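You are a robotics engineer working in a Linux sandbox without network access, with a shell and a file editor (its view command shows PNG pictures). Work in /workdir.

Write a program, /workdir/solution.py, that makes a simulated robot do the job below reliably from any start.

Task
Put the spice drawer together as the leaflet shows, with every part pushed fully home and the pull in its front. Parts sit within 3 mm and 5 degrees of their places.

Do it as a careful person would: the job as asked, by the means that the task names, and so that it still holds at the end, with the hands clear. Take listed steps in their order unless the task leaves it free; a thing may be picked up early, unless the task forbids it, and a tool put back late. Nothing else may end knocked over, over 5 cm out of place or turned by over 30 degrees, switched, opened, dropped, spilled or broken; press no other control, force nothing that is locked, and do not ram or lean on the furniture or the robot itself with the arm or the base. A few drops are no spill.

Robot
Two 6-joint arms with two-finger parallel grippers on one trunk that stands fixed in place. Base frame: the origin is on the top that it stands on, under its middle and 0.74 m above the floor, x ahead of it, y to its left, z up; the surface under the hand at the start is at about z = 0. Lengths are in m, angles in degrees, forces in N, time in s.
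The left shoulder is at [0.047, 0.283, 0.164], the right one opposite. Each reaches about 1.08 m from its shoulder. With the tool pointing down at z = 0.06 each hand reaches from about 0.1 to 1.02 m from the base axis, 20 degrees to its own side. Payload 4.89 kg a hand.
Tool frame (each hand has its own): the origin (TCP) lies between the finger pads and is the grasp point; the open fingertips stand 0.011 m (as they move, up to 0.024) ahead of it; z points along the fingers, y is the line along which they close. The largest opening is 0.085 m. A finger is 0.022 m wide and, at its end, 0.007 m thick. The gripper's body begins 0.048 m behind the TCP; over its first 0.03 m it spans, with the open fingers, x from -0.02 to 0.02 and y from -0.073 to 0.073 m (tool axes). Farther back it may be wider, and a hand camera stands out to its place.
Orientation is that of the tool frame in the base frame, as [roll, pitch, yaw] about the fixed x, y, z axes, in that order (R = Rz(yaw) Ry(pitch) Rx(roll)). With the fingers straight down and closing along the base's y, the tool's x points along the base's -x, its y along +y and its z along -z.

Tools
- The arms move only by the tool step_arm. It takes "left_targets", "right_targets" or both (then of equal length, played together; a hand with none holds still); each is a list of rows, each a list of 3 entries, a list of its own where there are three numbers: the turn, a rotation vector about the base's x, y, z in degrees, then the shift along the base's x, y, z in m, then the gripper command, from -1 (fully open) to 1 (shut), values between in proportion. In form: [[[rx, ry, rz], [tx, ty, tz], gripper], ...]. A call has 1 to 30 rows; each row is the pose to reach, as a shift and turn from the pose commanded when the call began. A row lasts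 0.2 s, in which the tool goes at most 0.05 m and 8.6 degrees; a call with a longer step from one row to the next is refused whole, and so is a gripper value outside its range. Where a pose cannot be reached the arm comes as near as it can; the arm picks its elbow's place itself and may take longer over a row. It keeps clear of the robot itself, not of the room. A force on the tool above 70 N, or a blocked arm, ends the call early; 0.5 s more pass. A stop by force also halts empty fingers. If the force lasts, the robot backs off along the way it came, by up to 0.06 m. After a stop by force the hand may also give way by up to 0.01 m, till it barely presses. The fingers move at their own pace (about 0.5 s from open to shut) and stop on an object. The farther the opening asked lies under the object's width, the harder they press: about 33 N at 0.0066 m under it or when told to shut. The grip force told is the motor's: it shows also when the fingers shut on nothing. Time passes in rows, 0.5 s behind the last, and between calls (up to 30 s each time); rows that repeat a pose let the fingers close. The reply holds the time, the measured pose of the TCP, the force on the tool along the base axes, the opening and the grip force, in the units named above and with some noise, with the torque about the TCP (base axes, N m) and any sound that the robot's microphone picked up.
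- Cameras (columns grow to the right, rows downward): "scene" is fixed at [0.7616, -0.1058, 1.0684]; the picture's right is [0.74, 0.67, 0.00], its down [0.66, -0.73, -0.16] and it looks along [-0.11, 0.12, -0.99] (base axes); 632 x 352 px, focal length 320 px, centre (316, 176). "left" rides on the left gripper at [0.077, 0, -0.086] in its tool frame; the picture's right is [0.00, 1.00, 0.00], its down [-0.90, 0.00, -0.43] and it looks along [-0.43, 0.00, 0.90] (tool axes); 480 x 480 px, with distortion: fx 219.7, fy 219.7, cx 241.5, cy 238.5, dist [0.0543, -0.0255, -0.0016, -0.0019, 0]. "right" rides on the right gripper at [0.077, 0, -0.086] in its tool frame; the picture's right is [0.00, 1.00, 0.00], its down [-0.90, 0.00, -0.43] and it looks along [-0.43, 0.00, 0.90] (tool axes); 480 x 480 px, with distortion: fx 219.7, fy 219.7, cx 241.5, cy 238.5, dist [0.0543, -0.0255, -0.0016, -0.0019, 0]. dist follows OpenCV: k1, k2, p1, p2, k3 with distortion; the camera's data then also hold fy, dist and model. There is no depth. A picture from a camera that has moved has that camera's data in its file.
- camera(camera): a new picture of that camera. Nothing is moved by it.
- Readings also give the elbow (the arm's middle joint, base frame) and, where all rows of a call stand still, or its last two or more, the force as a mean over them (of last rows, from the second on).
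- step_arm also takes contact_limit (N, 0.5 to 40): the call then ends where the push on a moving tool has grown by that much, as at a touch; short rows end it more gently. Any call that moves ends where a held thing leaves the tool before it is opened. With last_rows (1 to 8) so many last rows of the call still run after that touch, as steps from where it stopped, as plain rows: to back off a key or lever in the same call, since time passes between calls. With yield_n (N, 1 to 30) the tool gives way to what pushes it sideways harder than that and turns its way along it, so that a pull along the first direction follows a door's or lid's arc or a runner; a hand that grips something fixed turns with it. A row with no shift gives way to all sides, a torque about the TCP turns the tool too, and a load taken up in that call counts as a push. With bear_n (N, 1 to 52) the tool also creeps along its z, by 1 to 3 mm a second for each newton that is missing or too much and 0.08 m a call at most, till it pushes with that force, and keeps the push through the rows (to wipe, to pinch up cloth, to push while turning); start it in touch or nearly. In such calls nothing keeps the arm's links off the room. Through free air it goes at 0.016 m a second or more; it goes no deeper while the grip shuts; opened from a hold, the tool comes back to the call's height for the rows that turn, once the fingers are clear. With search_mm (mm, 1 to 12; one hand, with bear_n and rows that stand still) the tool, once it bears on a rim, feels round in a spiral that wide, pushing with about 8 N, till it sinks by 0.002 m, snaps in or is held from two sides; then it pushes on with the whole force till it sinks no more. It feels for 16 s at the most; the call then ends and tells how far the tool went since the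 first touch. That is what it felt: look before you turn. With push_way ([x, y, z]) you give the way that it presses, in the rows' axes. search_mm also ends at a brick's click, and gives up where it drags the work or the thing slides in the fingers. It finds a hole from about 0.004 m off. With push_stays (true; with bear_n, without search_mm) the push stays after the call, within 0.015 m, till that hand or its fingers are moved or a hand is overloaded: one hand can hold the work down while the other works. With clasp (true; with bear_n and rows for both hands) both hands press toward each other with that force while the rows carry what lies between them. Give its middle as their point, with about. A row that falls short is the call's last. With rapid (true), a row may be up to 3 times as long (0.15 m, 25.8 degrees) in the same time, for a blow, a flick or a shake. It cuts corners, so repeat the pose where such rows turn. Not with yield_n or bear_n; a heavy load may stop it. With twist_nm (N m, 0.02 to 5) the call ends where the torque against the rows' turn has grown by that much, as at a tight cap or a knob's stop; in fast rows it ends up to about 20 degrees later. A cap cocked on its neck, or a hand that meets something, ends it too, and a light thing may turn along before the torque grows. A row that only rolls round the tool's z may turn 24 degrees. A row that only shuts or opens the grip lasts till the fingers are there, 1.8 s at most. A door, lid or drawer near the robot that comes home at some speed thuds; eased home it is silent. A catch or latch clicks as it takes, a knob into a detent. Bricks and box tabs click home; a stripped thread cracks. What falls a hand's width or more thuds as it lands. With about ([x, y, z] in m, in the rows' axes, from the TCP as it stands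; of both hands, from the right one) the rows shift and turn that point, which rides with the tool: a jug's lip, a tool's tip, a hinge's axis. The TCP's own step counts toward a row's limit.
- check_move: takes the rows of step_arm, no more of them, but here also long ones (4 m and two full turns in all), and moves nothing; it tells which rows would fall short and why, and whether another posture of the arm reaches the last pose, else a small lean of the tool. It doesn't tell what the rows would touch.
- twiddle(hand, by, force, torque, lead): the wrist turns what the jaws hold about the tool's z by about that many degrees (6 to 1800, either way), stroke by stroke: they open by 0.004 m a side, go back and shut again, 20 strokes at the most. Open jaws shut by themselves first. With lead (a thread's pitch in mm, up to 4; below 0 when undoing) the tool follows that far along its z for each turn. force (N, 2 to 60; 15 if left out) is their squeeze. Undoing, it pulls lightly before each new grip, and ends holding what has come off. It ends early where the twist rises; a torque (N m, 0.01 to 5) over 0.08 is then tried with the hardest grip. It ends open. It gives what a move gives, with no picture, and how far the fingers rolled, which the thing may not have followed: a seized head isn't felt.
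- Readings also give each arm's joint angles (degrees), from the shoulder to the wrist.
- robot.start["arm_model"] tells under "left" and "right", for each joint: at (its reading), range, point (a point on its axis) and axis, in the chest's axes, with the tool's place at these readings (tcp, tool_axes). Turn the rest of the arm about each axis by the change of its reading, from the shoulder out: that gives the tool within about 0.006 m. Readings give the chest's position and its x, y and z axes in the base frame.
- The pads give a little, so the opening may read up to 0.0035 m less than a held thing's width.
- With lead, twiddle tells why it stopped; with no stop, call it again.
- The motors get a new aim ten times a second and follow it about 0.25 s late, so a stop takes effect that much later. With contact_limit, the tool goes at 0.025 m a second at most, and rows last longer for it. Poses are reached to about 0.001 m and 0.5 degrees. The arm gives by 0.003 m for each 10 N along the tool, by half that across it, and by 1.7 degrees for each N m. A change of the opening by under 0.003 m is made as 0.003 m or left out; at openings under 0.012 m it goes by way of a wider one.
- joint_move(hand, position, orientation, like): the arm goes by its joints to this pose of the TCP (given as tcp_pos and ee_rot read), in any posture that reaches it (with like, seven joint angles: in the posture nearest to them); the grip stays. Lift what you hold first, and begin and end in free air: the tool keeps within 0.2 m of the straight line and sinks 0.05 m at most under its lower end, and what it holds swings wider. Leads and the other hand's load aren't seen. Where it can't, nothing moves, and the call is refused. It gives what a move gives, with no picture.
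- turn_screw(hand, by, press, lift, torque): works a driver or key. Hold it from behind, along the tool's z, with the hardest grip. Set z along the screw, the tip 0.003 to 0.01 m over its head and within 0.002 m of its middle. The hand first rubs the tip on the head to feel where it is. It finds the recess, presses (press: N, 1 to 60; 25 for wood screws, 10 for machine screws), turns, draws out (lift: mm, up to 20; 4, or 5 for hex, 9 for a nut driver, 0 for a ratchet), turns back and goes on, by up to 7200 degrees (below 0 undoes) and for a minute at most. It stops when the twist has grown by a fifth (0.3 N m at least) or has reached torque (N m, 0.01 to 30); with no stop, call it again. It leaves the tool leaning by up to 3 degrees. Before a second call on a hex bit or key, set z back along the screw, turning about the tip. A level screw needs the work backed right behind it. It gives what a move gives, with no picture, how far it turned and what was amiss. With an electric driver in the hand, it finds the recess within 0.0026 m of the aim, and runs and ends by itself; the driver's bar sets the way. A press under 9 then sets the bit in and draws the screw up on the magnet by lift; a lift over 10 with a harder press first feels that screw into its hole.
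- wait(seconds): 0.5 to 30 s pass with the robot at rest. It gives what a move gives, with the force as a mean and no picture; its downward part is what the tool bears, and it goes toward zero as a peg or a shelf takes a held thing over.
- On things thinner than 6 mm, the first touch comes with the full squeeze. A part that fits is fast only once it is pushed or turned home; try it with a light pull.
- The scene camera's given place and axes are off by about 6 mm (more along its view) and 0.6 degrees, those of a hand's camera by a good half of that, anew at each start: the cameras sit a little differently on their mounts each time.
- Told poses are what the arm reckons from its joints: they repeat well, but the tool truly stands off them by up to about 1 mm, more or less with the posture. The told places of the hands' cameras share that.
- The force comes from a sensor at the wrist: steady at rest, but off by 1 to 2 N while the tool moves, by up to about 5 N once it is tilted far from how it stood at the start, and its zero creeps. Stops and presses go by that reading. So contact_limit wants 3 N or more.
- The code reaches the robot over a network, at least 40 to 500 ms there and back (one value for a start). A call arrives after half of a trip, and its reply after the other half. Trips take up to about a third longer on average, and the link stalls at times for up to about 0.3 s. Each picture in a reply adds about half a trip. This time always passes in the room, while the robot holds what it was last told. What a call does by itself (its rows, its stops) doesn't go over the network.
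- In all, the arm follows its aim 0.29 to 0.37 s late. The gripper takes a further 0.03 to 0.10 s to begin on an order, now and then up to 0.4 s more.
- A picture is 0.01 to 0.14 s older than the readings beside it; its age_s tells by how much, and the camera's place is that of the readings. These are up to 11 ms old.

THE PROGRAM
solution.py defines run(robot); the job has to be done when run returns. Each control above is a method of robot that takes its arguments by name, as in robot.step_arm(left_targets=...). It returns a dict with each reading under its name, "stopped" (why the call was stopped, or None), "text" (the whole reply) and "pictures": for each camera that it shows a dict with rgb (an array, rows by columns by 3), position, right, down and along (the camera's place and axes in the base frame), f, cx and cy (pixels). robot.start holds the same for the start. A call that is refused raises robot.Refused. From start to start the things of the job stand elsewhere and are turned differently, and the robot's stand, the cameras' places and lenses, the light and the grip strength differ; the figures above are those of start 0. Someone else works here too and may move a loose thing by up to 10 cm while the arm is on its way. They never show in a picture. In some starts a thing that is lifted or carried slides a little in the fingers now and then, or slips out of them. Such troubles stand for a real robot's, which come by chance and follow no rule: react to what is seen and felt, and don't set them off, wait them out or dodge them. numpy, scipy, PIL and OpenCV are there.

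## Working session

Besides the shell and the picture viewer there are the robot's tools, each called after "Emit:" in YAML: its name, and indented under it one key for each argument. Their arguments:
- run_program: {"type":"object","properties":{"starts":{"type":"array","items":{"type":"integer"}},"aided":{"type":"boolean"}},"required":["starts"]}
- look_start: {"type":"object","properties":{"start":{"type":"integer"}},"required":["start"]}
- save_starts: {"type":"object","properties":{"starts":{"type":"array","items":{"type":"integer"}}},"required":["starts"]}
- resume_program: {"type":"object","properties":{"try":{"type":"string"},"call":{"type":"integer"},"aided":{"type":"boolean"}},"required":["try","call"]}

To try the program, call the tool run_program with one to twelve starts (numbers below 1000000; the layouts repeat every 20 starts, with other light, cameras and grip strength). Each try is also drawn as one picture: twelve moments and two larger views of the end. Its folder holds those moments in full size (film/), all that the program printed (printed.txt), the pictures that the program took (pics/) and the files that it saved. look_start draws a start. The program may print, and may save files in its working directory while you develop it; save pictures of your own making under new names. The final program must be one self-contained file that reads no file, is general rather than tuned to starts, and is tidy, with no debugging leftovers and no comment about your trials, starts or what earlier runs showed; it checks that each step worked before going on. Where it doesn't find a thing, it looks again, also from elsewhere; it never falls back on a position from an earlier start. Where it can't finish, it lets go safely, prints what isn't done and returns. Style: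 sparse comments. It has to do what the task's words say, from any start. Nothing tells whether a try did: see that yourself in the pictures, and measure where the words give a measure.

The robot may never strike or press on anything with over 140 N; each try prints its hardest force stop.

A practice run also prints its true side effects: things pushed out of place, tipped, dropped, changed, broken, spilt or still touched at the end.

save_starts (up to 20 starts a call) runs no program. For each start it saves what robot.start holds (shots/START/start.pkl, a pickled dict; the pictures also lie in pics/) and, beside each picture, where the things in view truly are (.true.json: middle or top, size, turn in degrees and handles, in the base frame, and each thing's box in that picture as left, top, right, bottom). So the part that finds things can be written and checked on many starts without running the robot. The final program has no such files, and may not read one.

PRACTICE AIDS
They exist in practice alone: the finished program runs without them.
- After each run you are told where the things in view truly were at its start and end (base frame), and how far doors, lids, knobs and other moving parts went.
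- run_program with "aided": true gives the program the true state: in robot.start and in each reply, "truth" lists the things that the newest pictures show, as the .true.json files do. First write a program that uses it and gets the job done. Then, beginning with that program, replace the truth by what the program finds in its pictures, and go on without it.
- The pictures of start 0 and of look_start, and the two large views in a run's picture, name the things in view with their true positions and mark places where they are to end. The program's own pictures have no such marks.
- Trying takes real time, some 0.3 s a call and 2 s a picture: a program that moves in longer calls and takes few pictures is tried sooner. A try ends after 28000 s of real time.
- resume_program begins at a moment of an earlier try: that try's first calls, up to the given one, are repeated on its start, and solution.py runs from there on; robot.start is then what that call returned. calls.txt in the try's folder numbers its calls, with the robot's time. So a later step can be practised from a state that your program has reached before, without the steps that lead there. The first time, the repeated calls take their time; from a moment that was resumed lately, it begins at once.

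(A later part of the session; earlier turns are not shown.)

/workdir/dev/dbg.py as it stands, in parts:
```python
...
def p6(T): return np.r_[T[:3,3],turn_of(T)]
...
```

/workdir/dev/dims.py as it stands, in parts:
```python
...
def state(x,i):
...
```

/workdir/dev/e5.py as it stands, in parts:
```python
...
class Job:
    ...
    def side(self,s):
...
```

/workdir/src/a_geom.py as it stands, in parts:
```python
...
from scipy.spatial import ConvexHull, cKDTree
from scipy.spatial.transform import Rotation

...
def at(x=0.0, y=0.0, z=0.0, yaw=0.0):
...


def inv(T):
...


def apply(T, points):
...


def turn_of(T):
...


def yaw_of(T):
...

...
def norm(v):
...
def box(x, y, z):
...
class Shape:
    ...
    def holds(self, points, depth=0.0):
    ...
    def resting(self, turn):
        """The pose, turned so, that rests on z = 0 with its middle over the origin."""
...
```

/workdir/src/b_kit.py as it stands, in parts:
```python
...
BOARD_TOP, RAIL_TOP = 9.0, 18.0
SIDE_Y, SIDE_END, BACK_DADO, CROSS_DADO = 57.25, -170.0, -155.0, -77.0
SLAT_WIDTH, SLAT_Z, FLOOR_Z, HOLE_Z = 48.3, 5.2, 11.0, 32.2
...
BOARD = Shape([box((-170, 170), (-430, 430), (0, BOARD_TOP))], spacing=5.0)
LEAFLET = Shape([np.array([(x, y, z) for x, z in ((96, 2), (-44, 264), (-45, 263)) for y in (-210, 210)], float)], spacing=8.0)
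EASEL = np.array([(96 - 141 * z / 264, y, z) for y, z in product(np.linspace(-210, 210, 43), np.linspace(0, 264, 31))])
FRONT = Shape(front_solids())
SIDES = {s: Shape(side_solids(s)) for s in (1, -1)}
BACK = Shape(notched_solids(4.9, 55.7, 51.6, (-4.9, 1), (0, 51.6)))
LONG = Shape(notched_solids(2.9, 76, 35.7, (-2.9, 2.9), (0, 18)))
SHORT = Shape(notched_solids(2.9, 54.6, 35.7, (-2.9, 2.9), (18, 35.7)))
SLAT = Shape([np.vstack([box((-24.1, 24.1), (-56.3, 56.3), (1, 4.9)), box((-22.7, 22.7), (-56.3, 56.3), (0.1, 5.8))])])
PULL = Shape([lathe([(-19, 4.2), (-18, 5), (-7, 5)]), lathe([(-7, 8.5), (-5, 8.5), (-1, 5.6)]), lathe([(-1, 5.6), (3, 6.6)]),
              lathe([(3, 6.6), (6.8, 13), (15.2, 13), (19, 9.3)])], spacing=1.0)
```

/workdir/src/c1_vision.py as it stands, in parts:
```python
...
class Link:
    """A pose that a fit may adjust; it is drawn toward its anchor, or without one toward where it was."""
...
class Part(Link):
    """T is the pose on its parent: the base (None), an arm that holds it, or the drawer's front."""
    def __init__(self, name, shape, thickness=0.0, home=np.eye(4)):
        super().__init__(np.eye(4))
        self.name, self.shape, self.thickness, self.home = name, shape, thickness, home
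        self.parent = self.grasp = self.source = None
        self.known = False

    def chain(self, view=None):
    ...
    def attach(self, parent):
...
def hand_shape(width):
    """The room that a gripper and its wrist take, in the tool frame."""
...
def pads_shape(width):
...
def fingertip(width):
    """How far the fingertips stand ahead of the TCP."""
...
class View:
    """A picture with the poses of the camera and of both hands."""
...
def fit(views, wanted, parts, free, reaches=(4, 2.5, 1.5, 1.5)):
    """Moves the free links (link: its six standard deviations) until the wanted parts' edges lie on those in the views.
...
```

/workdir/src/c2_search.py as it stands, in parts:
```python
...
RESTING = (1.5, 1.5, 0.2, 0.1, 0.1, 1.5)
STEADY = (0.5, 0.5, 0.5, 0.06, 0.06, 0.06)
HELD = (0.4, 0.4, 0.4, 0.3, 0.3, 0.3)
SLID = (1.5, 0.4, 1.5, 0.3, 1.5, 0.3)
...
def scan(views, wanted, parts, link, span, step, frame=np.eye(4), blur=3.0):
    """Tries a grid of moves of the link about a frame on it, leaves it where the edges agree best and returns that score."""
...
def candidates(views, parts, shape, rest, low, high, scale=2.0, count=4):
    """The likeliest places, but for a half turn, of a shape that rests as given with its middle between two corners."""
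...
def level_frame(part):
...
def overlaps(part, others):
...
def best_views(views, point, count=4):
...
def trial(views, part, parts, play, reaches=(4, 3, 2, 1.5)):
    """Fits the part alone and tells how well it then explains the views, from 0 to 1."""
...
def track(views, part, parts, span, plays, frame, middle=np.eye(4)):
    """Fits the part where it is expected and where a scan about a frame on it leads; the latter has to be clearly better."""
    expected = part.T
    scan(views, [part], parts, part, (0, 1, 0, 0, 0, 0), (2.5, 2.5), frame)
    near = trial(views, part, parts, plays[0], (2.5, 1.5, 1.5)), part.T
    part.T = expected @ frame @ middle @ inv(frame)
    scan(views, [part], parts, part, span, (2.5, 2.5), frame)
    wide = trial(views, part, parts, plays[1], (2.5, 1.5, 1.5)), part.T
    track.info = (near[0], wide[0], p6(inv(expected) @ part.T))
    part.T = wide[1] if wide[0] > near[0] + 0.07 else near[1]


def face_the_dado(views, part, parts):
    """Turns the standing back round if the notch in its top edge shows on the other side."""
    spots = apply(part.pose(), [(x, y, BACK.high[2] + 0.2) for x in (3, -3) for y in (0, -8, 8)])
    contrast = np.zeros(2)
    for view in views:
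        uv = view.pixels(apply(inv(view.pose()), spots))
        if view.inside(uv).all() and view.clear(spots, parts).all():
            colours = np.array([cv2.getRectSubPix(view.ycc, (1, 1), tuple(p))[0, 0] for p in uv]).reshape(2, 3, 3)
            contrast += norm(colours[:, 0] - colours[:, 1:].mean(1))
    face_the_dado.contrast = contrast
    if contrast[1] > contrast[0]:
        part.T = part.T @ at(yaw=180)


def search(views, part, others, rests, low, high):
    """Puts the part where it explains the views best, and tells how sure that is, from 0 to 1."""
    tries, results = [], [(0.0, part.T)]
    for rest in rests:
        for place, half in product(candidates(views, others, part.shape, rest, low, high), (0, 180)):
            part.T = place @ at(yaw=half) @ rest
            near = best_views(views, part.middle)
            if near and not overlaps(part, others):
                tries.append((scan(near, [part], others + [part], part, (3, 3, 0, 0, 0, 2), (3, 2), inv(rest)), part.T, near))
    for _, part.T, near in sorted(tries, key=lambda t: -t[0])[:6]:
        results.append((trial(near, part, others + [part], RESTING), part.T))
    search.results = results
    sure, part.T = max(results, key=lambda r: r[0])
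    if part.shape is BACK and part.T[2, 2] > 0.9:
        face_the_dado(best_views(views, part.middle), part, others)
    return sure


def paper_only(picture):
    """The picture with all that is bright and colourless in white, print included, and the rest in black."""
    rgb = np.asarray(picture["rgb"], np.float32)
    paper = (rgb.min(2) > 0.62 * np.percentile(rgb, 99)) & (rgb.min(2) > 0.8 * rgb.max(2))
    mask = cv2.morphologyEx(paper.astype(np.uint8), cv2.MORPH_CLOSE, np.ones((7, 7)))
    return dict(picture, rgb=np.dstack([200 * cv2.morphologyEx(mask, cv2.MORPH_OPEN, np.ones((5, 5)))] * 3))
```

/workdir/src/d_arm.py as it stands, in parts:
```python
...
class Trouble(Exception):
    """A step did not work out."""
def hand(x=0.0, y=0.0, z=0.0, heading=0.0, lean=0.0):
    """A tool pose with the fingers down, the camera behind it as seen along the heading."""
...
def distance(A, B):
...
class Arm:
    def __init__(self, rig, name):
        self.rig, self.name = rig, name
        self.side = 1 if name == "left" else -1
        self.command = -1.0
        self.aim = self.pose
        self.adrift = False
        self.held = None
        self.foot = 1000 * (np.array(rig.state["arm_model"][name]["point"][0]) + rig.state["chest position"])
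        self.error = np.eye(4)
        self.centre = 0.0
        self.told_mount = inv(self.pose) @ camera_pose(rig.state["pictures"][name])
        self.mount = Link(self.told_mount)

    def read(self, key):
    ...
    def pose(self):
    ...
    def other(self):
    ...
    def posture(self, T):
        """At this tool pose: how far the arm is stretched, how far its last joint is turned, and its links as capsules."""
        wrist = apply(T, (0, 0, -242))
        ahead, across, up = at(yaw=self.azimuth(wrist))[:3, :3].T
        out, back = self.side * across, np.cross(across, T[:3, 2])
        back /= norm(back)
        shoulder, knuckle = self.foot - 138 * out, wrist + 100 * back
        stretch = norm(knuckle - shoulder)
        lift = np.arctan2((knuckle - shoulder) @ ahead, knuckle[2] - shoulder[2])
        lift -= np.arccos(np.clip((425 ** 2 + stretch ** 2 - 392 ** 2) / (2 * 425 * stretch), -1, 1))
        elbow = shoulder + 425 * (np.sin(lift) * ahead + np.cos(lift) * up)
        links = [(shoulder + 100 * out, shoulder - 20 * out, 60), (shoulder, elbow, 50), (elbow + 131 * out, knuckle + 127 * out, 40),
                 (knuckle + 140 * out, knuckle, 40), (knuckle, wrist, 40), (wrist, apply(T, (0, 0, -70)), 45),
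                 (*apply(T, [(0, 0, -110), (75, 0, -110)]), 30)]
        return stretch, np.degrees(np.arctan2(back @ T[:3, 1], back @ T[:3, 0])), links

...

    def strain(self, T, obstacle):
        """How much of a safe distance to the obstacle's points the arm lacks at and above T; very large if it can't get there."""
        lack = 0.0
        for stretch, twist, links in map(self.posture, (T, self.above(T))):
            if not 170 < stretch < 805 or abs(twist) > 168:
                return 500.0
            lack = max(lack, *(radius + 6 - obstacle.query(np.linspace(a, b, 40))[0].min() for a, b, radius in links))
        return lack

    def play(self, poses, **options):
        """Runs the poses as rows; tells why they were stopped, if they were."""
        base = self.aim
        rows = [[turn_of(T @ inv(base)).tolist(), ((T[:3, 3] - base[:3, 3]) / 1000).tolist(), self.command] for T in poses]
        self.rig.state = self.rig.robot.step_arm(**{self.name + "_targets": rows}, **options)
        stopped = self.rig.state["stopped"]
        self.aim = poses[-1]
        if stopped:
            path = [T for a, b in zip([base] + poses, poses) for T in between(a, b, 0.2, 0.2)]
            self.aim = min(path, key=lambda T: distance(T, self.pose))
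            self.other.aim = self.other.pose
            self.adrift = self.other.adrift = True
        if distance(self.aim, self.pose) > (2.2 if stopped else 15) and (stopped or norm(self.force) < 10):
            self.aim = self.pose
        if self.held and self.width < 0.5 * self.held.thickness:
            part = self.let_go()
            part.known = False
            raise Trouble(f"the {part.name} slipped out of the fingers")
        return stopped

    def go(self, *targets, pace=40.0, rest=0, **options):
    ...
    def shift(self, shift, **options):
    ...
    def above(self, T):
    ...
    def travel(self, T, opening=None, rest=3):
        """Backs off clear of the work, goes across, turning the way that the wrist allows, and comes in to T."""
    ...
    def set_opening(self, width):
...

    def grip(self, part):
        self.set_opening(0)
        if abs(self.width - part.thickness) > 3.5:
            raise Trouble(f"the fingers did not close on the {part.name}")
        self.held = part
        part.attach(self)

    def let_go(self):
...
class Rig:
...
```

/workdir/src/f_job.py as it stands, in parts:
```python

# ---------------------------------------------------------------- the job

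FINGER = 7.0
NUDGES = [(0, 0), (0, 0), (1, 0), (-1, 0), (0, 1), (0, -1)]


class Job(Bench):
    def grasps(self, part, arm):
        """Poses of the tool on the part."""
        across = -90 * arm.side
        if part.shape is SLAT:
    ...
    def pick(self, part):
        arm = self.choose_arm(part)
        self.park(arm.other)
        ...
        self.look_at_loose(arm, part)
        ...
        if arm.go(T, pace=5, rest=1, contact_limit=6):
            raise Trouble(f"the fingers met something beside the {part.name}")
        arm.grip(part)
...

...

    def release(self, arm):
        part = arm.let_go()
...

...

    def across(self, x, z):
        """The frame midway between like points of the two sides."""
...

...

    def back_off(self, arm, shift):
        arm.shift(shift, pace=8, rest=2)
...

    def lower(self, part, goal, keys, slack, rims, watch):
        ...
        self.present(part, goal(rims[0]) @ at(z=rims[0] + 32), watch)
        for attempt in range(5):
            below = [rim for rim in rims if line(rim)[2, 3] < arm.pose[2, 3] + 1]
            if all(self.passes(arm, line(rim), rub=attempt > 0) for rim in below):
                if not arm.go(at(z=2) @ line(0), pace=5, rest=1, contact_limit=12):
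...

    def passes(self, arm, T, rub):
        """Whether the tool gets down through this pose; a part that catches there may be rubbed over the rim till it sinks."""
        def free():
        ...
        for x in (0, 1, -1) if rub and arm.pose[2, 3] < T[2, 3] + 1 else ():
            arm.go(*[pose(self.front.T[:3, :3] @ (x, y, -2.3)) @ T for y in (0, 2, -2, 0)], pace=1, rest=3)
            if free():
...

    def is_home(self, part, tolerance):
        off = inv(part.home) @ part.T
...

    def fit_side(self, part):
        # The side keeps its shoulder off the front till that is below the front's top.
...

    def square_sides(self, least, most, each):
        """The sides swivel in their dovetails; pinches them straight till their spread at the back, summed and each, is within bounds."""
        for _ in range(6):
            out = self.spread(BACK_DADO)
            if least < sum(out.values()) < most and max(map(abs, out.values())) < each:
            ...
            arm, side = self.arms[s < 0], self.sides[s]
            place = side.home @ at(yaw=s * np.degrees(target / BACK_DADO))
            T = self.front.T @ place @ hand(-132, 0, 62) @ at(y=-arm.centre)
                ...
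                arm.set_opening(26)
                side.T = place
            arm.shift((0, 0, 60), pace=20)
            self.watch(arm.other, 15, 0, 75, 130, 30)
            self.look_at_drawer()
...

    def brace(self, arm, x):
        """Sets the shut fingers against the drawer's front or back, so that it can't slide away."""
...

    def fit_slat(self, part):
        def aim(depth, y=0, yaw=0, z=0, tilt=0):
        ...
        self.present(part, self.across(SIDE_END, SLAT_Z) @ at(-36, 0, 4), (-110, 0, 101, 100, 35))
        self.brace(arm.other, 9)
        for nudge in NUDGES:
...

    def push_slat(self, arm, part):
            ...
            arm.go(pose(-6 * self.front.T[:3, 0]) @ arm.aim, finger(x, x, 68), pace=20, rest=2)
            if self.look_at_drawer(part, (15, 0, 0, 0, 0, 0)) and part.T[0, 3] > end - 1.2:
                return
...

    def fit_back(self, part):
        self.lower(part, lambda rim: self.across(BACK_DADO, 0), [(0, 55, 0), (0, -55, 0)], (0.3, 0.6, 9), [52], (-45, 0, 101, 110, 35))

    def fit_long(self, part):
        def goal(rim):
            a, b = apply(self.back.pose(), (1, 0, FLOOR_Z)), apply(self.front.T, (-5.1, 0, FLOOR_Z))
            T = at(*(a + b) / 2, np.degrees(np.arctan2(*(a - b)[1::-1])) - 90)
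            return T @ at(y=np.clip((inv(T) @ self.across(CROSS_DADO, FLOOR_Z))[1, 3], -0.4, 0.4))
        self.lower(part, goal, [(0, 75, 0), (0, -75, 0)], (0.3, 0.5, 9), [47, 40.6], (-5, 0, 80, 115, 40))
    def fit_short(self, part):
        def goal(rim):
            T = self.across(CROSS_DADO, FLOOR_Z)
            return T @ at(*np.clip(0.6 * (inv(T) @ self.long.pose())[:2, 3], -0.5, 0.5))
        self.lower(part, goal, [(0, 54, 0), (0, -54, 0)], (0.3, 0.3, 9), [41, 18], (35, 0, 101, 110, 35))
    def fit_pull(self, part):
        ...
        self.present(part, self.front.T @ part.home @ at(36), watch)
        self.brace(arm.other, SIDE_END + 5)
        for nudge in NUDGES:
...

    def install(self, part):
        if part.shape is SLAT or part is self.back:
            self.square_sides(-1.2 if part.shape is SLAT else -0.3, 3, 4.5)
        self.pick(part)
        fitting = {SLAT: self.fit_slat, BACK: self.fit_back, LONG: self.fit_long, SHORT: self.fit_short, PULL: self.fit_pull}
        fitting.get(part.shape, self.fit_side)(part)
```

View /tmp/m.png

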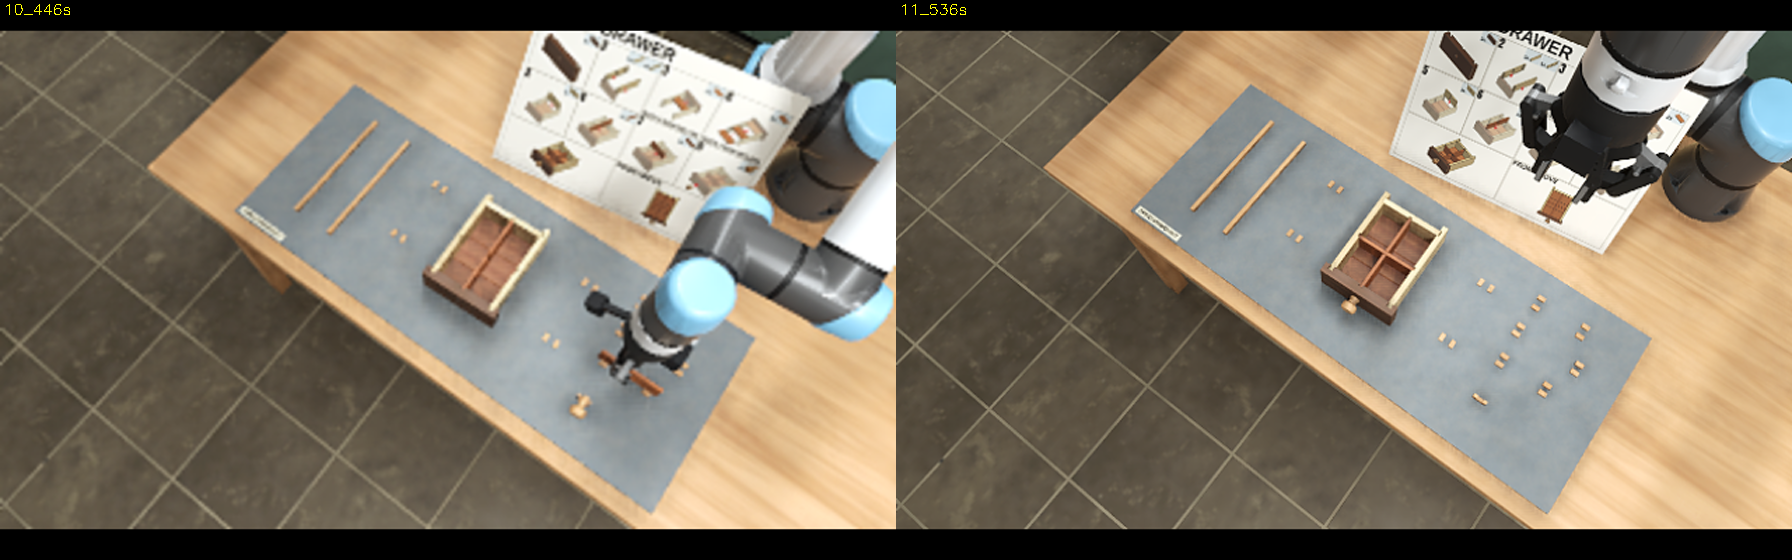

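```bash
cd /workdir; mkdir -p bak; cp -r src bak/src_032; python3 - <<'E'
import re
def sub(f,a,b):
    s=open(f).read(); assert s.count(a)==1,(f,a,s.count(a)); open(f,'w').write(s.replace(a,b))
f='src/a_geom.py'
sub(f,"from scipy.spatial.transform","from scipy.spatial.distance import cdist\nfrom scipy.spatial.transform")
f='src/c1_vision.py'
sub(f,"""        self.parent = self.grasp = self.source = None
        self.known = False
""","""        self.parent = self.grasp = self.source = self.stand = None
        self.known = False
        self.misses = 0
""")
f='src/c2_search.py'
sub(f,"    track.info = (near[0], wide[0], p6(inv(expected) @ part.T))\n","")
sub(f,"    face_the_dado.contrast = contrast\n","")
sub(f,"STEADY = ","FALLEN = (1.5, 1.5, 1.5, 2, 2, 1.5)\nSTEADY = ")
s=open(f).read()
a=s.index("def search("); b=s.index("def paper_only")
s=s[:a]+'''def search(views, part, others, rests, low, high, askew=False):
    """Puts the part where it explains the views best, and tells how sure that is, from 0 to 1."""
    tries, results, parts = [], [(0.0, part.T)], others + [part]
    for rest in rests:
        for place, half in product(candidates(views, others, part.shape, rest, low, high), (0, 180)):
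            part.T = place @ at(yaw=half) @ rest
            near = best_views(views, part.middle)
            if near and not overlaps(part, others):
                tries.append((scan(near, [part], parts, part, (3, 3, 0, 0, 0, 2), (3, 2), inv(rest)), part.T, near))
    for _, T, near in sorted(tries, key=lambda t: -t[0])[:12 if askew else 6]:
        part.T = T
        results.append((trial(near, part, parts, RESTING), part.T))
        if askew and max(r[0] for r in results) < 0.8:
            part.T = T
            for span in ((3, 3, 9, 20, 20, 0), (6, 6, 6, 4, 4, 4)):
                scan(near, [part], parts, part, span, (3, 4), level_frame(part))
            results.append((trial(near, part, parts, FALLEN) - 0.04, part.T))
    sure, part.T = max(results, key=lambda r: r[0])
    if part.shape is BACK:
        face_the_dado(best_views(views, part.middle), part, others)
    return sure


'''+s[b:]
open(f,'w').write(s)

f='src/d_arm.py'
sub(f,"""(knuckle, wrist, 40), (wrist, apply(T, (0, 0, -70)), 45),""","""(knuckle + 22 * back, wrist, 40), (wrist, apply(T, (0, 0, -70)), 40),""")
s=open(f).read()
a=s.index("    def strain("); b=s.index("    def play(")
s=s[:a]+'''    def strain(self, T, obstacle, beside=None):
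        """How much of a safe distance the arm lacks at T, to the obstacle's points and to the other arm at the pose beside it.

        It is very large where the arm can't get to T from above."""
        lacks = [0.0]
        for stretch, twist, links in map(self.posture, (self.above(T), T)):
            if not 170 < stretch < 805 or abs(twist) > 168 or T[2, 2] > -0.55:
                return 500.0
            lacks += [radius + 9 - obstacle.query(np.linspace(a, b, 40))[0].min() for a, b, radius in links]
        if beside is not None:
            for (a, b, r), (c, d, s) in product(links[2:], self.other.posture(beside)[2][2:]):
                lacks.append(2 * (r + s + 30 - cdist(np.linspace(a, b, 20), np.linspace(c, d, 20)).min()))
        return max(lacks)

'''+s[b:]
open(f,'w').write(s)
sub(f,"""        stopped = self.rig.state["stopped"]
        self.aim = poses[-1]
        if stopped:""","""        stopped, fell_short = self.rig.state["stopped"], "out of reach" in self.rig.state["text"]
        self.aim = poses[-1]
        if stopped or fell_short:""")
sub(f,"""        if self.held and self.width < 0.5 * self.held.thickness:
            part = self.let_go()
            part.known = False
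            raise Trouble(f"the {part.name} slipped out of the fingers")
        return stopped
""","""        for arm in self.rig.arms:
            if arm.held and arm.width < 0.5 * arm.held_width:
                arm.held.known = False
                raise Trouble(f"the {arm.let_go().name} slipped out of the fingers")
        if fell_short:
            raise Trouble(f"the {self.name} arm can't reach where it should")
        return stopped
""")
sub(f,"(2.2 if stopped else 15) and (stopped or norm(self.force) < 10):","(2.2 if stopped or fell_short else 15) and (stopped or norm(self.force) < 10):")
sub(f,"        self.held = None\n        self.foot","        self.held, self.held_width = None, 0.0\n        self.foot")
sub(f,"""    def grip(self, part):
        self.set_opening(0)
        if abs(self.width - part.thickness) > 3.5:
            raise Trouble(f"the fingers did not close on the {part.name}")
        self.held = part
""","""    def grip(self, part, width):
        self.set_opening(0)
        if abs(self.width - width) > 3.5:
            self.set_opening(min(self.width + 16, 85))
            raise Trouble(f"the fingers did not close on the {part.name}")
        self.held, self.held_width = part, width
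""")
E
cat > src/e_scene.py <<'E'


# ---------------------------------------------------------------- keeping track of the parts

SEATED = (0.5, 0.8, 0.1, 0.2, 0.1, 0.8)


def recognised(met, parts, least):
    share, count = np.array([met[part] for part in parts]).T
    return count.sum() > 25 and share @ count / count.sum() > least and (share[count > 60] > least - 0.2).all()


def midway(a, b):
    """The level frame between two points whose y points to the first."""
    return at(*(a + b) / 2, np.degrees(np.arctan2(*(a - b)[1::-1])) - 90)


def ways_to_lie(shape):
    if shape in (SLAT, PULL):
        turns = [(0, 0, 0)] + [(0, -18, 0), (0, 90, 0)] * (shape is PULL)
    else:
        turns = np.outer((0, 90, -90, 45, -45), np.eye(3)[(shape.high - shape.low).argmax()])
    return [shape.resting(turn) for turn in turns]


class Bench:
    """Where the board, the leaflet and the parts are, and the looking that finds it out."""

    def __init__(self, robot):
        self.rig = Rig(robot)
        self.arms = self.rig.arms
        self.board, self.leaflet = Part("board", BOARD), Part("leaflet", LEAFLET)
        self.front = Part("front", FRONT, 18)
        self.sides = {s: Part(f"{name} side", SIDES[s], 10, at(-5, s * SIDE_Y)) for s, name in ((1, "right"), (-1, "left"))}
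        self.slats = [Part(f"{name} slat", SLAT, 48, at(-9 - (k + 0.5) * SLAT_WIDTH, 0, SLAT_Z))
                      for k, name in enumerate(("first", "second", "third"))]
        self.back = Part("back", BACK, 10, at(BACK_DADO - 5))
        self.long = Part("long divider", LONG, 6, at(CROSS_DADO - 5, 0, FLOOR_Z, 90))
        self.short = Part("short divider", SHORT, 6, at(CROSS_DADO - 5, 0, FLOOR_Z))
        self.pull = Part("pull", PULL, 26, at(16, 0, HOLE_Z))
        self.parts = [self.front, *self.sides.values(), *self.slats, self.back, self.long, self.short, self.pull]
        self.easel = None

    @property
    def known(self):
        return [part for part in self.parts if part.known]

    @property
    def loose(self):
        """The parts outside the drawer, and its front, the largest first."""
        return sorted((part for part in self.parts if part.parent is None), key=lambda part: -norm(part.shape.high - part.shape.low))

    @property
    def drawer(self):
        return [self.front] + [part for part in self.parts if part.parent is self.front]

    def across(self, x, z):
        """The frame midway between like points of the two sides."""
        return midway(*(apply(side.pose(), (x, 0, z)) for side in self.sides.values()))

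    def spread(self, x):
        """How far each side stands out from its place, this far behind the front."""
        return {s: s * apply(side.T, (x, 0, 0))[1] - SIDE_Y for s, side in self.sides.items()}

    def place_of(self, part):
        """Where a part between the sides belongs as these stand now."""
        if part is self.long:
            return midway(apply(self.back.pose(), (1, 0, FLOOR_Z)), apply(self.front.T, (-5.1, 0, FLOOR_Z)))
        return self.across(part.home[0, 3] + 5, part.home[2, 3])

    def is_home(self, part, tolerance):
        off = inv(part.home) @ part.T
        askew = np.degrees(np.arccos(min(off[0, 0], 1))) if part is self.pull else norm(turn_of(off))
        miss = apply(off, part.shape.middle) - part.shape.middle
        return abs(miss[2]) < 1.5 and norm(miss) < tolerance and askew < 4.5

    def park(self, arm):
        if arm.aim[2, 3] < 470:
            arm.travel(hand(520, 220 * arm.side, 480), rest=0)

    def easiest(self, arm, poses, beside=None):
        """The first of the poses that keeps the arm clear of the leaflet and the other arm, else the one that comes nearest to it."""
        return min(poses, key=lambda T: arm.strain(T, self.easel, beside))

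    def watch(self, arm, x, y, aside, z, lean):
        """Takes a hand where its camera sees the work, leaning in from its own side."""
        poses = [self.front.T @ hand(x - 25 * k, y + (aside + 10 * k) * arm.side, z + 15 * k, 0, -lean * arm.side) for k in range(7)]
        arm.travel(self.easiest(arm, poses, arm.other.pose), 0)

    def calibrate(self):
        """Finds where each hand's camera sits from how it sees the finger pads."""
        for arm in self.arms:
            pads = Part("pads", pads_shape(arm.width))
            pads.parent = arm
            bare = View(self.rig.state["pictures"][arm.name], arm, {arm: Link(arm.pose)}, {})
            scan([bare], [pads], [pads], arm.mount, (12, 12, 12, 0, 0, 0), (3, 1), blur=4)

    def find_leaflet(self, papers, span, step):
        scan(papers, [self.leaflet], [self.leaflet], self.leaflet, span, step, blur=5)
        self.easel = cKDTree(apply(self.leaflet.T, EASEL))

    def survey(self, attempt):
        """Finds the board, the leaflet and the parts, and with them how the hands' cameras are turned."""
        for arm in self.arms:
            arm.travel(hand(520 + 20 * attempt, 220 * arm.side, 480, (15 * attempt - 135) * arm.side))
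        views = self.rig.views(*self.arms)
        papers = [View(paper_only(view.picture), view.arm, view.tools, view.hands) for view in views]
        place = candidates(views, [], BOARD, np.eye(4), np.array([200, -400]), np.array([900, 400]), 8.0, 1)[0]
        self.board.T = place @ at(yaw=180 * (place[0, 0] < 0))
        self.leaflet.T = self.board.T @ at(-340)
        self.find_leaflet(papers, (84, 204, 0, 0, 0, 28), (12, 4))

        views += self.tour(0)
        scan(views, [self.board], [self.board], self.board, (15, 15, 0, 0, 0, 3), (3, 1), blur=4)
        free = {self.board: (5, 5, 0.3, 0.05, 0.05, 1)}
        free.update({arm.mount: (2, 2, 2, 0.5, 0.5, 0.5) for arm in self.arms})
        free.update({view.tools[view.arm]: STEADY for view in views})
        met = fit(views, [self.board], [self.board], free, (6, 5, 4, 4, 2.5, 2.5, 1.5, 1.5))
        self.board.known = recognised(met, [self.board], 0.5)
        if not self.board.known:
            raise Trouble("the kit's board was not found")
        self.find_leaflet(papers, (16, 16, 0, 0, 0, 3), (4, 1))
        corners = apply(self.board.T, BOARD.corners)[:, :2]
        for part in self.loose:
            laid_out = at(z=RAIL_TOP if part.shape is SLAT else BOARD_TOP) @ part.shape.resting((0, 0, 0))
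            part.known = search(views, part, self.known, [laid_out], corners.min(0), corners.max(0)) > 0.6
        free.update({part: part.play(RESTING) for part in self.known})
        fit(views, self.known + [self.board], self.known + [self.board], free, (2.5, 1.5, 1.5))
        for part in self.known:
            part.stand = part.T

    def tour(self, x):
        """Views of the whole board from along a line on it; a hand leans where its arm would else touch the leaflet."""
        views = []
        for arm in self.arms:
            s = arm.side
            self.park(arm.other)
            for T in (hand(0, 250 * s, 175, 90 * s), hand(-10, 250 * s, 175), hand(10, 70 * s, 150, 0, -30 * s), hand(0, 130 * s, 175, -90 * s)):
                leaning = [self.board.T @ pose((x, 290 * s, 0), (lean * s, 0, 0)) @ at(y=-290 * s) @ T for lean in (0, 10, 20)]
                T = self.easiest(arm, leaning)
                if arm.strain(T, self.easel) < 12:
                    arm.travel(T)
                    views += self.rig.views(arm)
        return views

    def seek(self, wanted):
        """Looks over the board again, and searches on and around it for what is no longer where it was."""
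        views, corners = [], apply(self.board.T, BOARD.corners)[:, :2]
        for x in (0, 80, -50):
            views += self.tour(x)
            for part in self.loose:
                if part.known:
                    near = best_views(views, part.middle)
                    scan(near, [part], self.known, part, (6, 6, 0, 0, 0, 4), (3, 2), level_frame(part))
                    part.known = trial(near, part, self.known, RESTING) > 0.55
            for part in self.loose:
                if not part.known:
                    others = [other for other in self.known if other.parent is not part]
                    rests = [at(z=z) @ rest for z in (BOARD_TOP, RAIL_TOP + 2, 0, 61) for rest in ways_to_lie(part.shape)]
                    part.known = search(views, part, others, rests, corners.min(0) - 100, corners.max(0) + 100, askew=True) > 0.55
            if wanted.known and self.front.known:
                return
        raise Trouble(f"the {wanted.name if self.front.known else 'front'} can't be found")

    def refine(self, views, wanted, reaches=(4, 3, 2, 1.5, 1.5)):
        free = {link: STEADY for link in views[0].tools.values()}
        for part in wanted:
            free[part] = part.play(RESTING if part.parent is None else SEATED if part.parent is self.front else HELD)
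        met = fit(views, wanted, self.known, free, reaches)
        for view in views:
            view.arm.error = view.tools[view.arm].T @ inv(view.arm.pose)
        return met

    def align(self, views, wanted):
        """Roughly takes out of each view how far its hand stands off its told pose."""
        for view in views:
            scan([view], wanted, self.known, view.tools[view.arm], (3, 3, 1.5, 0, 0, 0), (1.5, 1), view.arm.mount.T)

    def look_at_loose(self, arm, part):
        views = self.rig.views(arm)
        track(views, part, self.known, (15, 15, 0, 0, 0, 10), (RESTING, RESTING), level_frame(part))
        part.known = recognised(self.refine(views, [part]), [part], 0.55)
        if not part.known:
            raise Trouble(f"the {part.name} is no longer where it was")

    def track_held(self, views, part):
        track(views, part, self.known, (10, 1, 15, 0, 20, 0), (HELD, SLID), inv(part.T) @ at(z=8), at(z=10))

    def check_hold(self, met, part):
        slide = part.T @ part.grasp
        if not recognised(met, [part], 0.5):
            part.T = inv(part.grasp)
        elif abs(slide[0, 3]) < 9 and -4 < slide[2, 3] < 3 + 0.3 * part.shape.high[2] and abs(turn_of(slide)[1]) < 12:
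            return
        raise Trouble(f"the {part.name} has slid in the fingers")

    def look_at_drawer(self, new=None, span=None, hidden=False):
        """Both hands look at the drawer and at what one of them holds; tells whether a newly set part is within a span of its place."""
        views = self.rig.views(*self.arms)
        self.front.T = at(*self.front.T[:2, 3], BOARD_TOP, yaw_of(self.front.T))
        for part in self.drawer[1:]:
            place = part.home if part in self.sides.values() else part.T
            part.T = at(*place[:2, 3], part.home[2, 3], yaw_of(part.T))
        held, old = [arm.held for arm in self.arms if arm.held and not hidden], [part for part in self.drawer if part is not new]
        scan(views, old, self.known, self.front, (18, 12, 0, 0, 0, 6), (3, 1.5), at(-60 * (len(self.drawer) > 1)))
        self.align(views, old)
        self.refine(views, old, (6, 5, 4, 2.5))
        for part in old[3:9]:
            off = inv(self.place_of(part)) @ part.pose()
            part.T = inv(self.front.T) @ self.place_of(part) @ at(*np.clip(off[:2, 3], -1, 1), 0, np.clip(yaw_of(off), -0.4, 0.4))
        for part in held:
            self.track_held(views, part)
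        if new:
            track(views, new, self.known, span, (HELD, SLID), at(*new.shape.middle))
        met = self.refine(views, self.drawer + held, (3, 2, 1.5, 1.5))
        if not recognised(met, old[:3], 0.55):
            raise Trouble("the drawer is not as it was")
        for part in held:
            self.check_hold(met, part)
        return new and recognised(met, [new], 0.45)
E
python3 - <<'E'
s=open('/workdir/src/f_job.py').read()
i=s.index("    def release("); open('/workdir/src/g_job.py','w').write('''

# ---------------------------------------------------------------- the job

FINGER = 7.0
NUDGES = [(0, 0), (0, 0), (1, 0), (-1, 0), (0, 1), (0, -1)]


class Job(Handler):
'''+s[i:])
E
rm src/f_job.py; cat > src/f_handle.py <<'E'


# ---------------------------------------------------------------- taking parts and putting them down

class Handler(Bench):
    def grasps(self, part, arm):
        """Poses of the tool on the part from which it can be set in, the best first."""
        across = -90 * arm.side
        if part is self.pull:
            return [pose((13, 0, 0), (0, pitch, 0)) @ hand(z=fingertip(26) - depth) for pitch, depth in ((0, 7), (-10, 4))]
        if part is self.short:
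            return [hand(0, y * arm.side, 32, across) for y in (22, -22)]
        if part in self.sides.values():
            return [hand(x, 0, 42) for x in (-43, -60)]
        z = {FRONT: 48, BACK: 40, LONG: 32, SLAT: fingertip(48) - 2}[part.shape]
        return [hand(0, y, z, -90 if part is self.long else across) for y in (0, 16, -16)]

    def edge_holds(self, part, grasp):
        """Holds across the height of a board that lies flat; they leave the grasp free for the other hand."""
        if part.shape in (SLAT, PULL):
            return []
        height, ends = part.shape.high[2], apply(inv(grasp), part.shape.corners)[:, 0]
        spots = [*np.arange(ends.max() - 13, 55, -25), *np.arange(ends.min() + 13, -55, 25)]
        return [grasp @ pose((x, 0, grasp[2, 3] - height / 2), (face, 0, 0)) @ at(z=part.thickness / 2 - fingertip(height), yaw=spin)
                for x, face, spin in product(spots, (90, -90), (0, 180))]

    def letting_go(self, part, grasp):
        """The tool's pose at the drawer when the part is let go."""
        return self.front.T @ (at(SIDE_END + 15, 0, SLAT_Z) if part.shape is SLAT else part.home) @ grasp

    def bracing(self, arm, part, grasp):
        """The pose in which the shut fingers keep the drawer from sliding away as the other hand pushes the part in."""
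        x, out = (9, 1) if part.shape is SLAT else (SIDE_END + 5, -1)
        poses = [self.front.T @ pose((x + out * gap, 0, z), (0, out * lean, 0)) @ pose(turn=(-aside * arm.side, 0, 0))
                 @ hand(z=fingertip(0), heading=-90 * arm.side)
                 for (gap, z, lean), aside in product(((9, 10, 20), (10.5, 14, 12), (12, 22, 6), (13, 25, 1)), (0, 10, 20))]
        return self.easiest(arm, poses, self.letting_go(part, grasp))

    def fitting_strain(self, arm, part, grasp):
        T = self.letting_go(part, grasp)
        strain = arm.strain(T, self.easel)
        if part.shape in (SLAT, PULL):
            strain += arm.other.strain(self.bracing(arm.other, part, grasp), self.easel, T)
        return strain

    def off_the_floor(self, T, width):
        """The tool pose drawn back till the fingertips clear what the parts lie on."""
        tips = apply(T, box((-11, 11), (-width / 2 - 7, width / 2 + 7), (fingertip(width),)))
        floor = BOARD_TOP * BOARD.holds(apply(inv(self.board.T), tips) * (1, 1, 0) + (0, 0, 1), -12).any()
        return T @ at(z=max(floor + 0.9 - tips[:, 2].min(), 0) / T[2, 2])

    def choose(self, part):
        """The easiest way to take the part: an arm, its hold and the grip's width, and the grasp in which the part is set in.

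        The part may be taken as turned in any way that leaves it alike."""
        alike = {SLAT: [(0, 0, 180)], LONG: [(0, 0, 180)], SHORT: [(0, 0, 180)], PULL: [(15, 0, 0), (-15, 0, 0)]}.get(part.shape, [])
        around = np.vstack([apply(other.pose(), other.shape.points) for other in self.known if other is not part])
        options = []
        for fitter in self.arms:
            grasps = self.grasps(part, fitter)
            for rank, grasp in enumerate(grasps):
                ways = [(fitter, grasp, part.thickness)] + [(fitter.other, hold, part.shape.high[2]) for hold in self.edge_holds(part, grasp)]
                fitting = 30 * self.fitting_strain(fitter, part, grasp) + 150 * rank
                for (arm, hold, width), turn in product(ways, [(0, 0, 0)] + alike):
                    place = part.T @ pose(turn=turn)
                    if (place @ hold)[2, 2] > -0.6:
                        continue
                    T = self.off_the_floor(place @ hold, width)
                    if hand_shape(width + 24).holds(apply(inv(T), around), -1.5).any() or any(distance(T, miss) < 8 for miss in part.misses):
                        continue
                    aside = arm.side * apply(inv(self.board.T), part.middle)[1]
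                    cost = fitting + 30 * arm.strain(T, self.easel) + abs(turn[0]) + 0.3 * (abs(arm.twist(T)) - aside) + 600 * T[2, 2]
                    options.append((cost + 300 * (arm is not fitter), place, arm, inv(place) @ T, width, None if arm is fitter else grasp))
        if not options:
            raise Trouble(f"the {part.name} lies so that it can't be taken")
        _, part.T, *way = min(options, key=lambda option: option[0])
        return way

    def pick(self, part):
        arm, part.grasp, width, final = self.choose(part)
        self.park(arm.other)
        arm.travel(part.T @ part.grasp @ at(z=-55), width + 24)
        self.look_at_loose(arm, part)
        T = inv(arm.error) @ part.T @ part.grasp @ at(y=-arm.centre)
        arm.go(T @ at(z=-45))
        if arm.go(T, pace=5, rest=1, contact_limit=6):
            if norm(arm.pose[:3, 3] - T[:3, 3]) > 2:
                part.misses.append(part.T @ part.grasp)
                raise Trouble(f"the fingers met something beside the {part.name}")
            arm.go(arm.pose @ at(z=-1))
        arm.grip(part, width)
        part.source = arm.error @ arm.pose @ part.T
        part.source = inv(arm.error) @ part.source
        self.withdraw(arm)
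        if final is not None:
            self.hand_over(part, final)

    def withdraw(self, arm):
        """Lifts what the hand holds; a slat or the pull is first drawn out of the drawer."""
        part = arm.held
        x, y, z = apply(inv(self.front.T), part.middle)
        if part.shape is SLAT and SIDE_END - 30 < x < 0 and abs(y) < 10 and z < 14:
            arm.shift((SIDE_END - 36 - x) * self.front.T[:3, 0], pace=5, contact_limit=20)
        if part is self.pull and norm((x - 16, y, z - HOLE_Z)) < 14:
            arm.shift((50 - x) * self.front.T[:3, 0], pace=5, contact_limit=20)
        arm.shift((0, 0, 16), pace=8)

    def hand_over(self, part, grasp):
        """Turns a board that was taken up flat toward the other hand, which takes it in the grasp."""
        giver, taker = part.parent, part.parent.other
        offers = [self.board.T @ hand(0, y, 200, heading, lean) @ inv(grasp)
                  for y, heading, lean in product((160, -160, 0), range(0, 360, 30), (45, -45))]
        offer = min(offers, key=lambda T: taker.strain(T @ grasp, self.easel) + giver.strain(T @ part.grasp, self.easel, T @ grasp)
                    + 0.02 * (abs(taker.twist(T @ grasp)) + abs(giver.twist(T @ part.grasp))))
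        giver.travel(offer @ part.grasp, rest=0)
        taker.travel(offer @ grasp @ at(z=-130), part.thickness + 24, rest=0)
        taker.go(offer @ grasp @ at(z=-55), rest=3)
        views = self.rig.views(*self.arms)
        self.track_held(views, part)
        self.align(views, [part])
        self.check_hold(self.refine(views, [part]), part)
        if taker.go(inv(taker.error) @ part.pose() @ grasp, pace=5, rest=1, contact_limit=6):
            raise Trouble(f"the {part.name} could not be handed over")
        taker.grip(part, part.thickness)
        giver.held, part.T, part.grasp = None, inv(grasp), grasp
        part.source = part.source if part.stand is None else part.stand
        giver.set_opening(giver.held_width + 20)
        giver.go(giver.aim @ at(z=-100), pace=15)

    def put_down(self, arm):
        """Takes what the hand holds back to where it came from, feeling for the gap between the blocks that held it."""
        part = arm.held
        self.withdraw(arm)
        arm.shift((0, 0, max(130 - arm.aim[2, 3], 0)), pace=15)
        self.park(arm.other)
        T = part.source @ inv(part.T)
        arm.travel(at(z=50) @ T, rest=0)
        for y in (0, 2, -2, 0):
            arm.go(at(z=max(arm.aim[2, 3] - T[2, 3], 0) + 4) @ T @ at(y=y))
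            arm.go(at(z=-1) @ T @ at(y=y), pace=4, rest=1, contact_limit=4)
            if arm.pose[2, 3] < T[2, 3] + 5:
                break
        arm.let_go()
        part.T = part.source
        for gap in (3.5, 12):
            arm.set_opening(arm.held_width + gap)
E
python3 - <<'E'
def sub(f,a,b):
    s=open(f).read(); assert s.count(a)==1,(f,a,s.count(a)); open(f,'w').write(s.replace(a,b))
def cut(f,a,b,new=''):
    s=open(f).read(); i=s.index(a); k=s.index(b,i) if b else len(s); open(f,'w').write(s[:i]+new+s[k:])
sub('/workdir/src/f_handle.py',"""        part.source = arm.error @ arm.pose @ part.T
        part.source = inv(arm.error) @ part.source
""","""        part.source = arm.pose @ part.T
""")
sub('/workdir/src/c1_vision.py',"self.misses = 0","self.misses = []")
f='/workdir/src/g_job.py'
cut(f,"    def across(","    def back_off(")
cut(f,"    def is_home(","    def fit_side(")
sub(f,"rub=attempt > 0) for rim in below)","rub=(attempt > 1) * (2 if part in self.sides.values() else 1)) for rim in below)")
sub(f,"for attempt in range(5):","for attempt in range(6):")
sub(f,"for y in (0, 2, -2, 0)], pace=1","for y in (0, rub, -rub, 0)], pace=1")
sub(f,"may be rubbed over the rim till it sinks.","may be rubbed so far over the rim till it sinks.")
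cut(f,"    def brace(","    def fit_slat(",'''    def brace(self, part):
        arm = part.parent.other
        finger = self.bracing(arm, part, part.grasp)
        arm.travel(pose((10 if part.shape is SLAT else -10) * self.front.T[:3, 0]) @ finger, 0, rest=0)
        arm.go(inv(arm.error) @ finger, pace=4, rest=3)
        self.look_at_drawer()

''')
sub(f,"self.brace(arm.other, 9)","self.brace(part)")
sub(f,"self.brace(arm.other, SIDE_END + 5)","self.brace(part)")
sub(f,"and part.T[0, 3] > end - 1.2:","and -1.2 < part.T[0, 3] - end < 3:")
sub(f,"lambda rim: self.across(BACK_DADO, 0)","lambda rim: self.place_of(part)")
sub(f,"""            a, b = apply(self.back.pose(), (1, 0, FLOOR_Z)), apply(self.front.T, (-5.1, 0, FLOOR_Z))
            T = at(*(a + b) / 2, np.degrees(np.arctan2(*(a - b)[1::-1])) - 90)
""","""            T = self.place_of(part)
""")
sub(f,"""            T = self.across(CROSS_DADO, FLOOR_Z)
            return T @ at(*np.clip(0.6""","""            T = self.place_of(part)
            return T @ at(*np.clip(0.6""")
sub(f,"""                side.T = place
""","""                side.T = place
                self.sides[-s].T = side_at(-s, max(out[-s], -1.1 - target))
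""")
sub(f,"""        for _ in range(6):
            out = self.spread(BACK_DADO)""","""        def side_at(s, spread):
            return self.sides[s].home @ at(yaw=s * np.degrees(spread / BACK_DADO))
        for _ in range(6):
            out = self.spread(BACK_DADO)""")
sub(f,"side.home @ at(yaw=s * np.degrees(target / BACK_DADO))","side_at(s, target)")
cut(f,"    def install(",None,'''    def install(self, part):
        if not (part.known and self.front.known):
            raise Trouble(f"the {part.name if self.front.known else 'front'} was not found")
        if part.parent is self.front:
            if part.shape is SLAT:
                return self.push_slat_again(part)
            part.attach(None)
        if len(self.drawer) > 2:
            self.square_sides(-0.3 if part is self.back else -1.2, 3, 4.5)
        self.pick(part)
        fitting = {SLAT: self.fit_slat, BACK: self.fit_back, LONG: self.fit_long, SHORT: self.fit_short, PULL: self.fit_pull}
        fitting.get(part.shape, self.fit_side)(part)

    def finish(self):
        self.square_sides(-1.5, 2.2, 1.3)
        astray = [part.name for part in self.parts[1:] if not self.is_home(part, 2.8)]
        if astray:
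            raise Trouble("not in place: " + ", ".join(astray))

    def clear_hands(self):
        for arm in sorted(self.arms, key=lambda arm: arm.held is not None):
            if arm.held:
                self.put_down(arm)
            self.park(arm)

    def recover(self, part):
        """Empties the hands and finds out anew how things stand; a front that has been moved goes back to its place."""
        self.clear_hands()
        self.seek(part)
        if len(self.drawer) > 1:
            self.watch(self.arms[0], -45, 0, 101, 110, 35)
            self.watch(self.arms[1], -45, 0, 101, 110, 35)
            self.look_at_drawer()
        elif self.front.stand is not None and distance(self.front.T, self.front.stand) > 20:
            self.pick(self.front)
            self.front.source = self.front.stand
            self.put_down(self.front.parent)

    def persist(self, step, mend):
        for attempt in range(ATTEMPTS):
            try:
                if attempt:
                    mend()
                return step(attempt)
            except (Trouble, self.rig.robot.Refused) as trouble:
                print(f"Trouble: {trouble}.")
        raise Trouble
''')
E
```

```text
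(no output)
```

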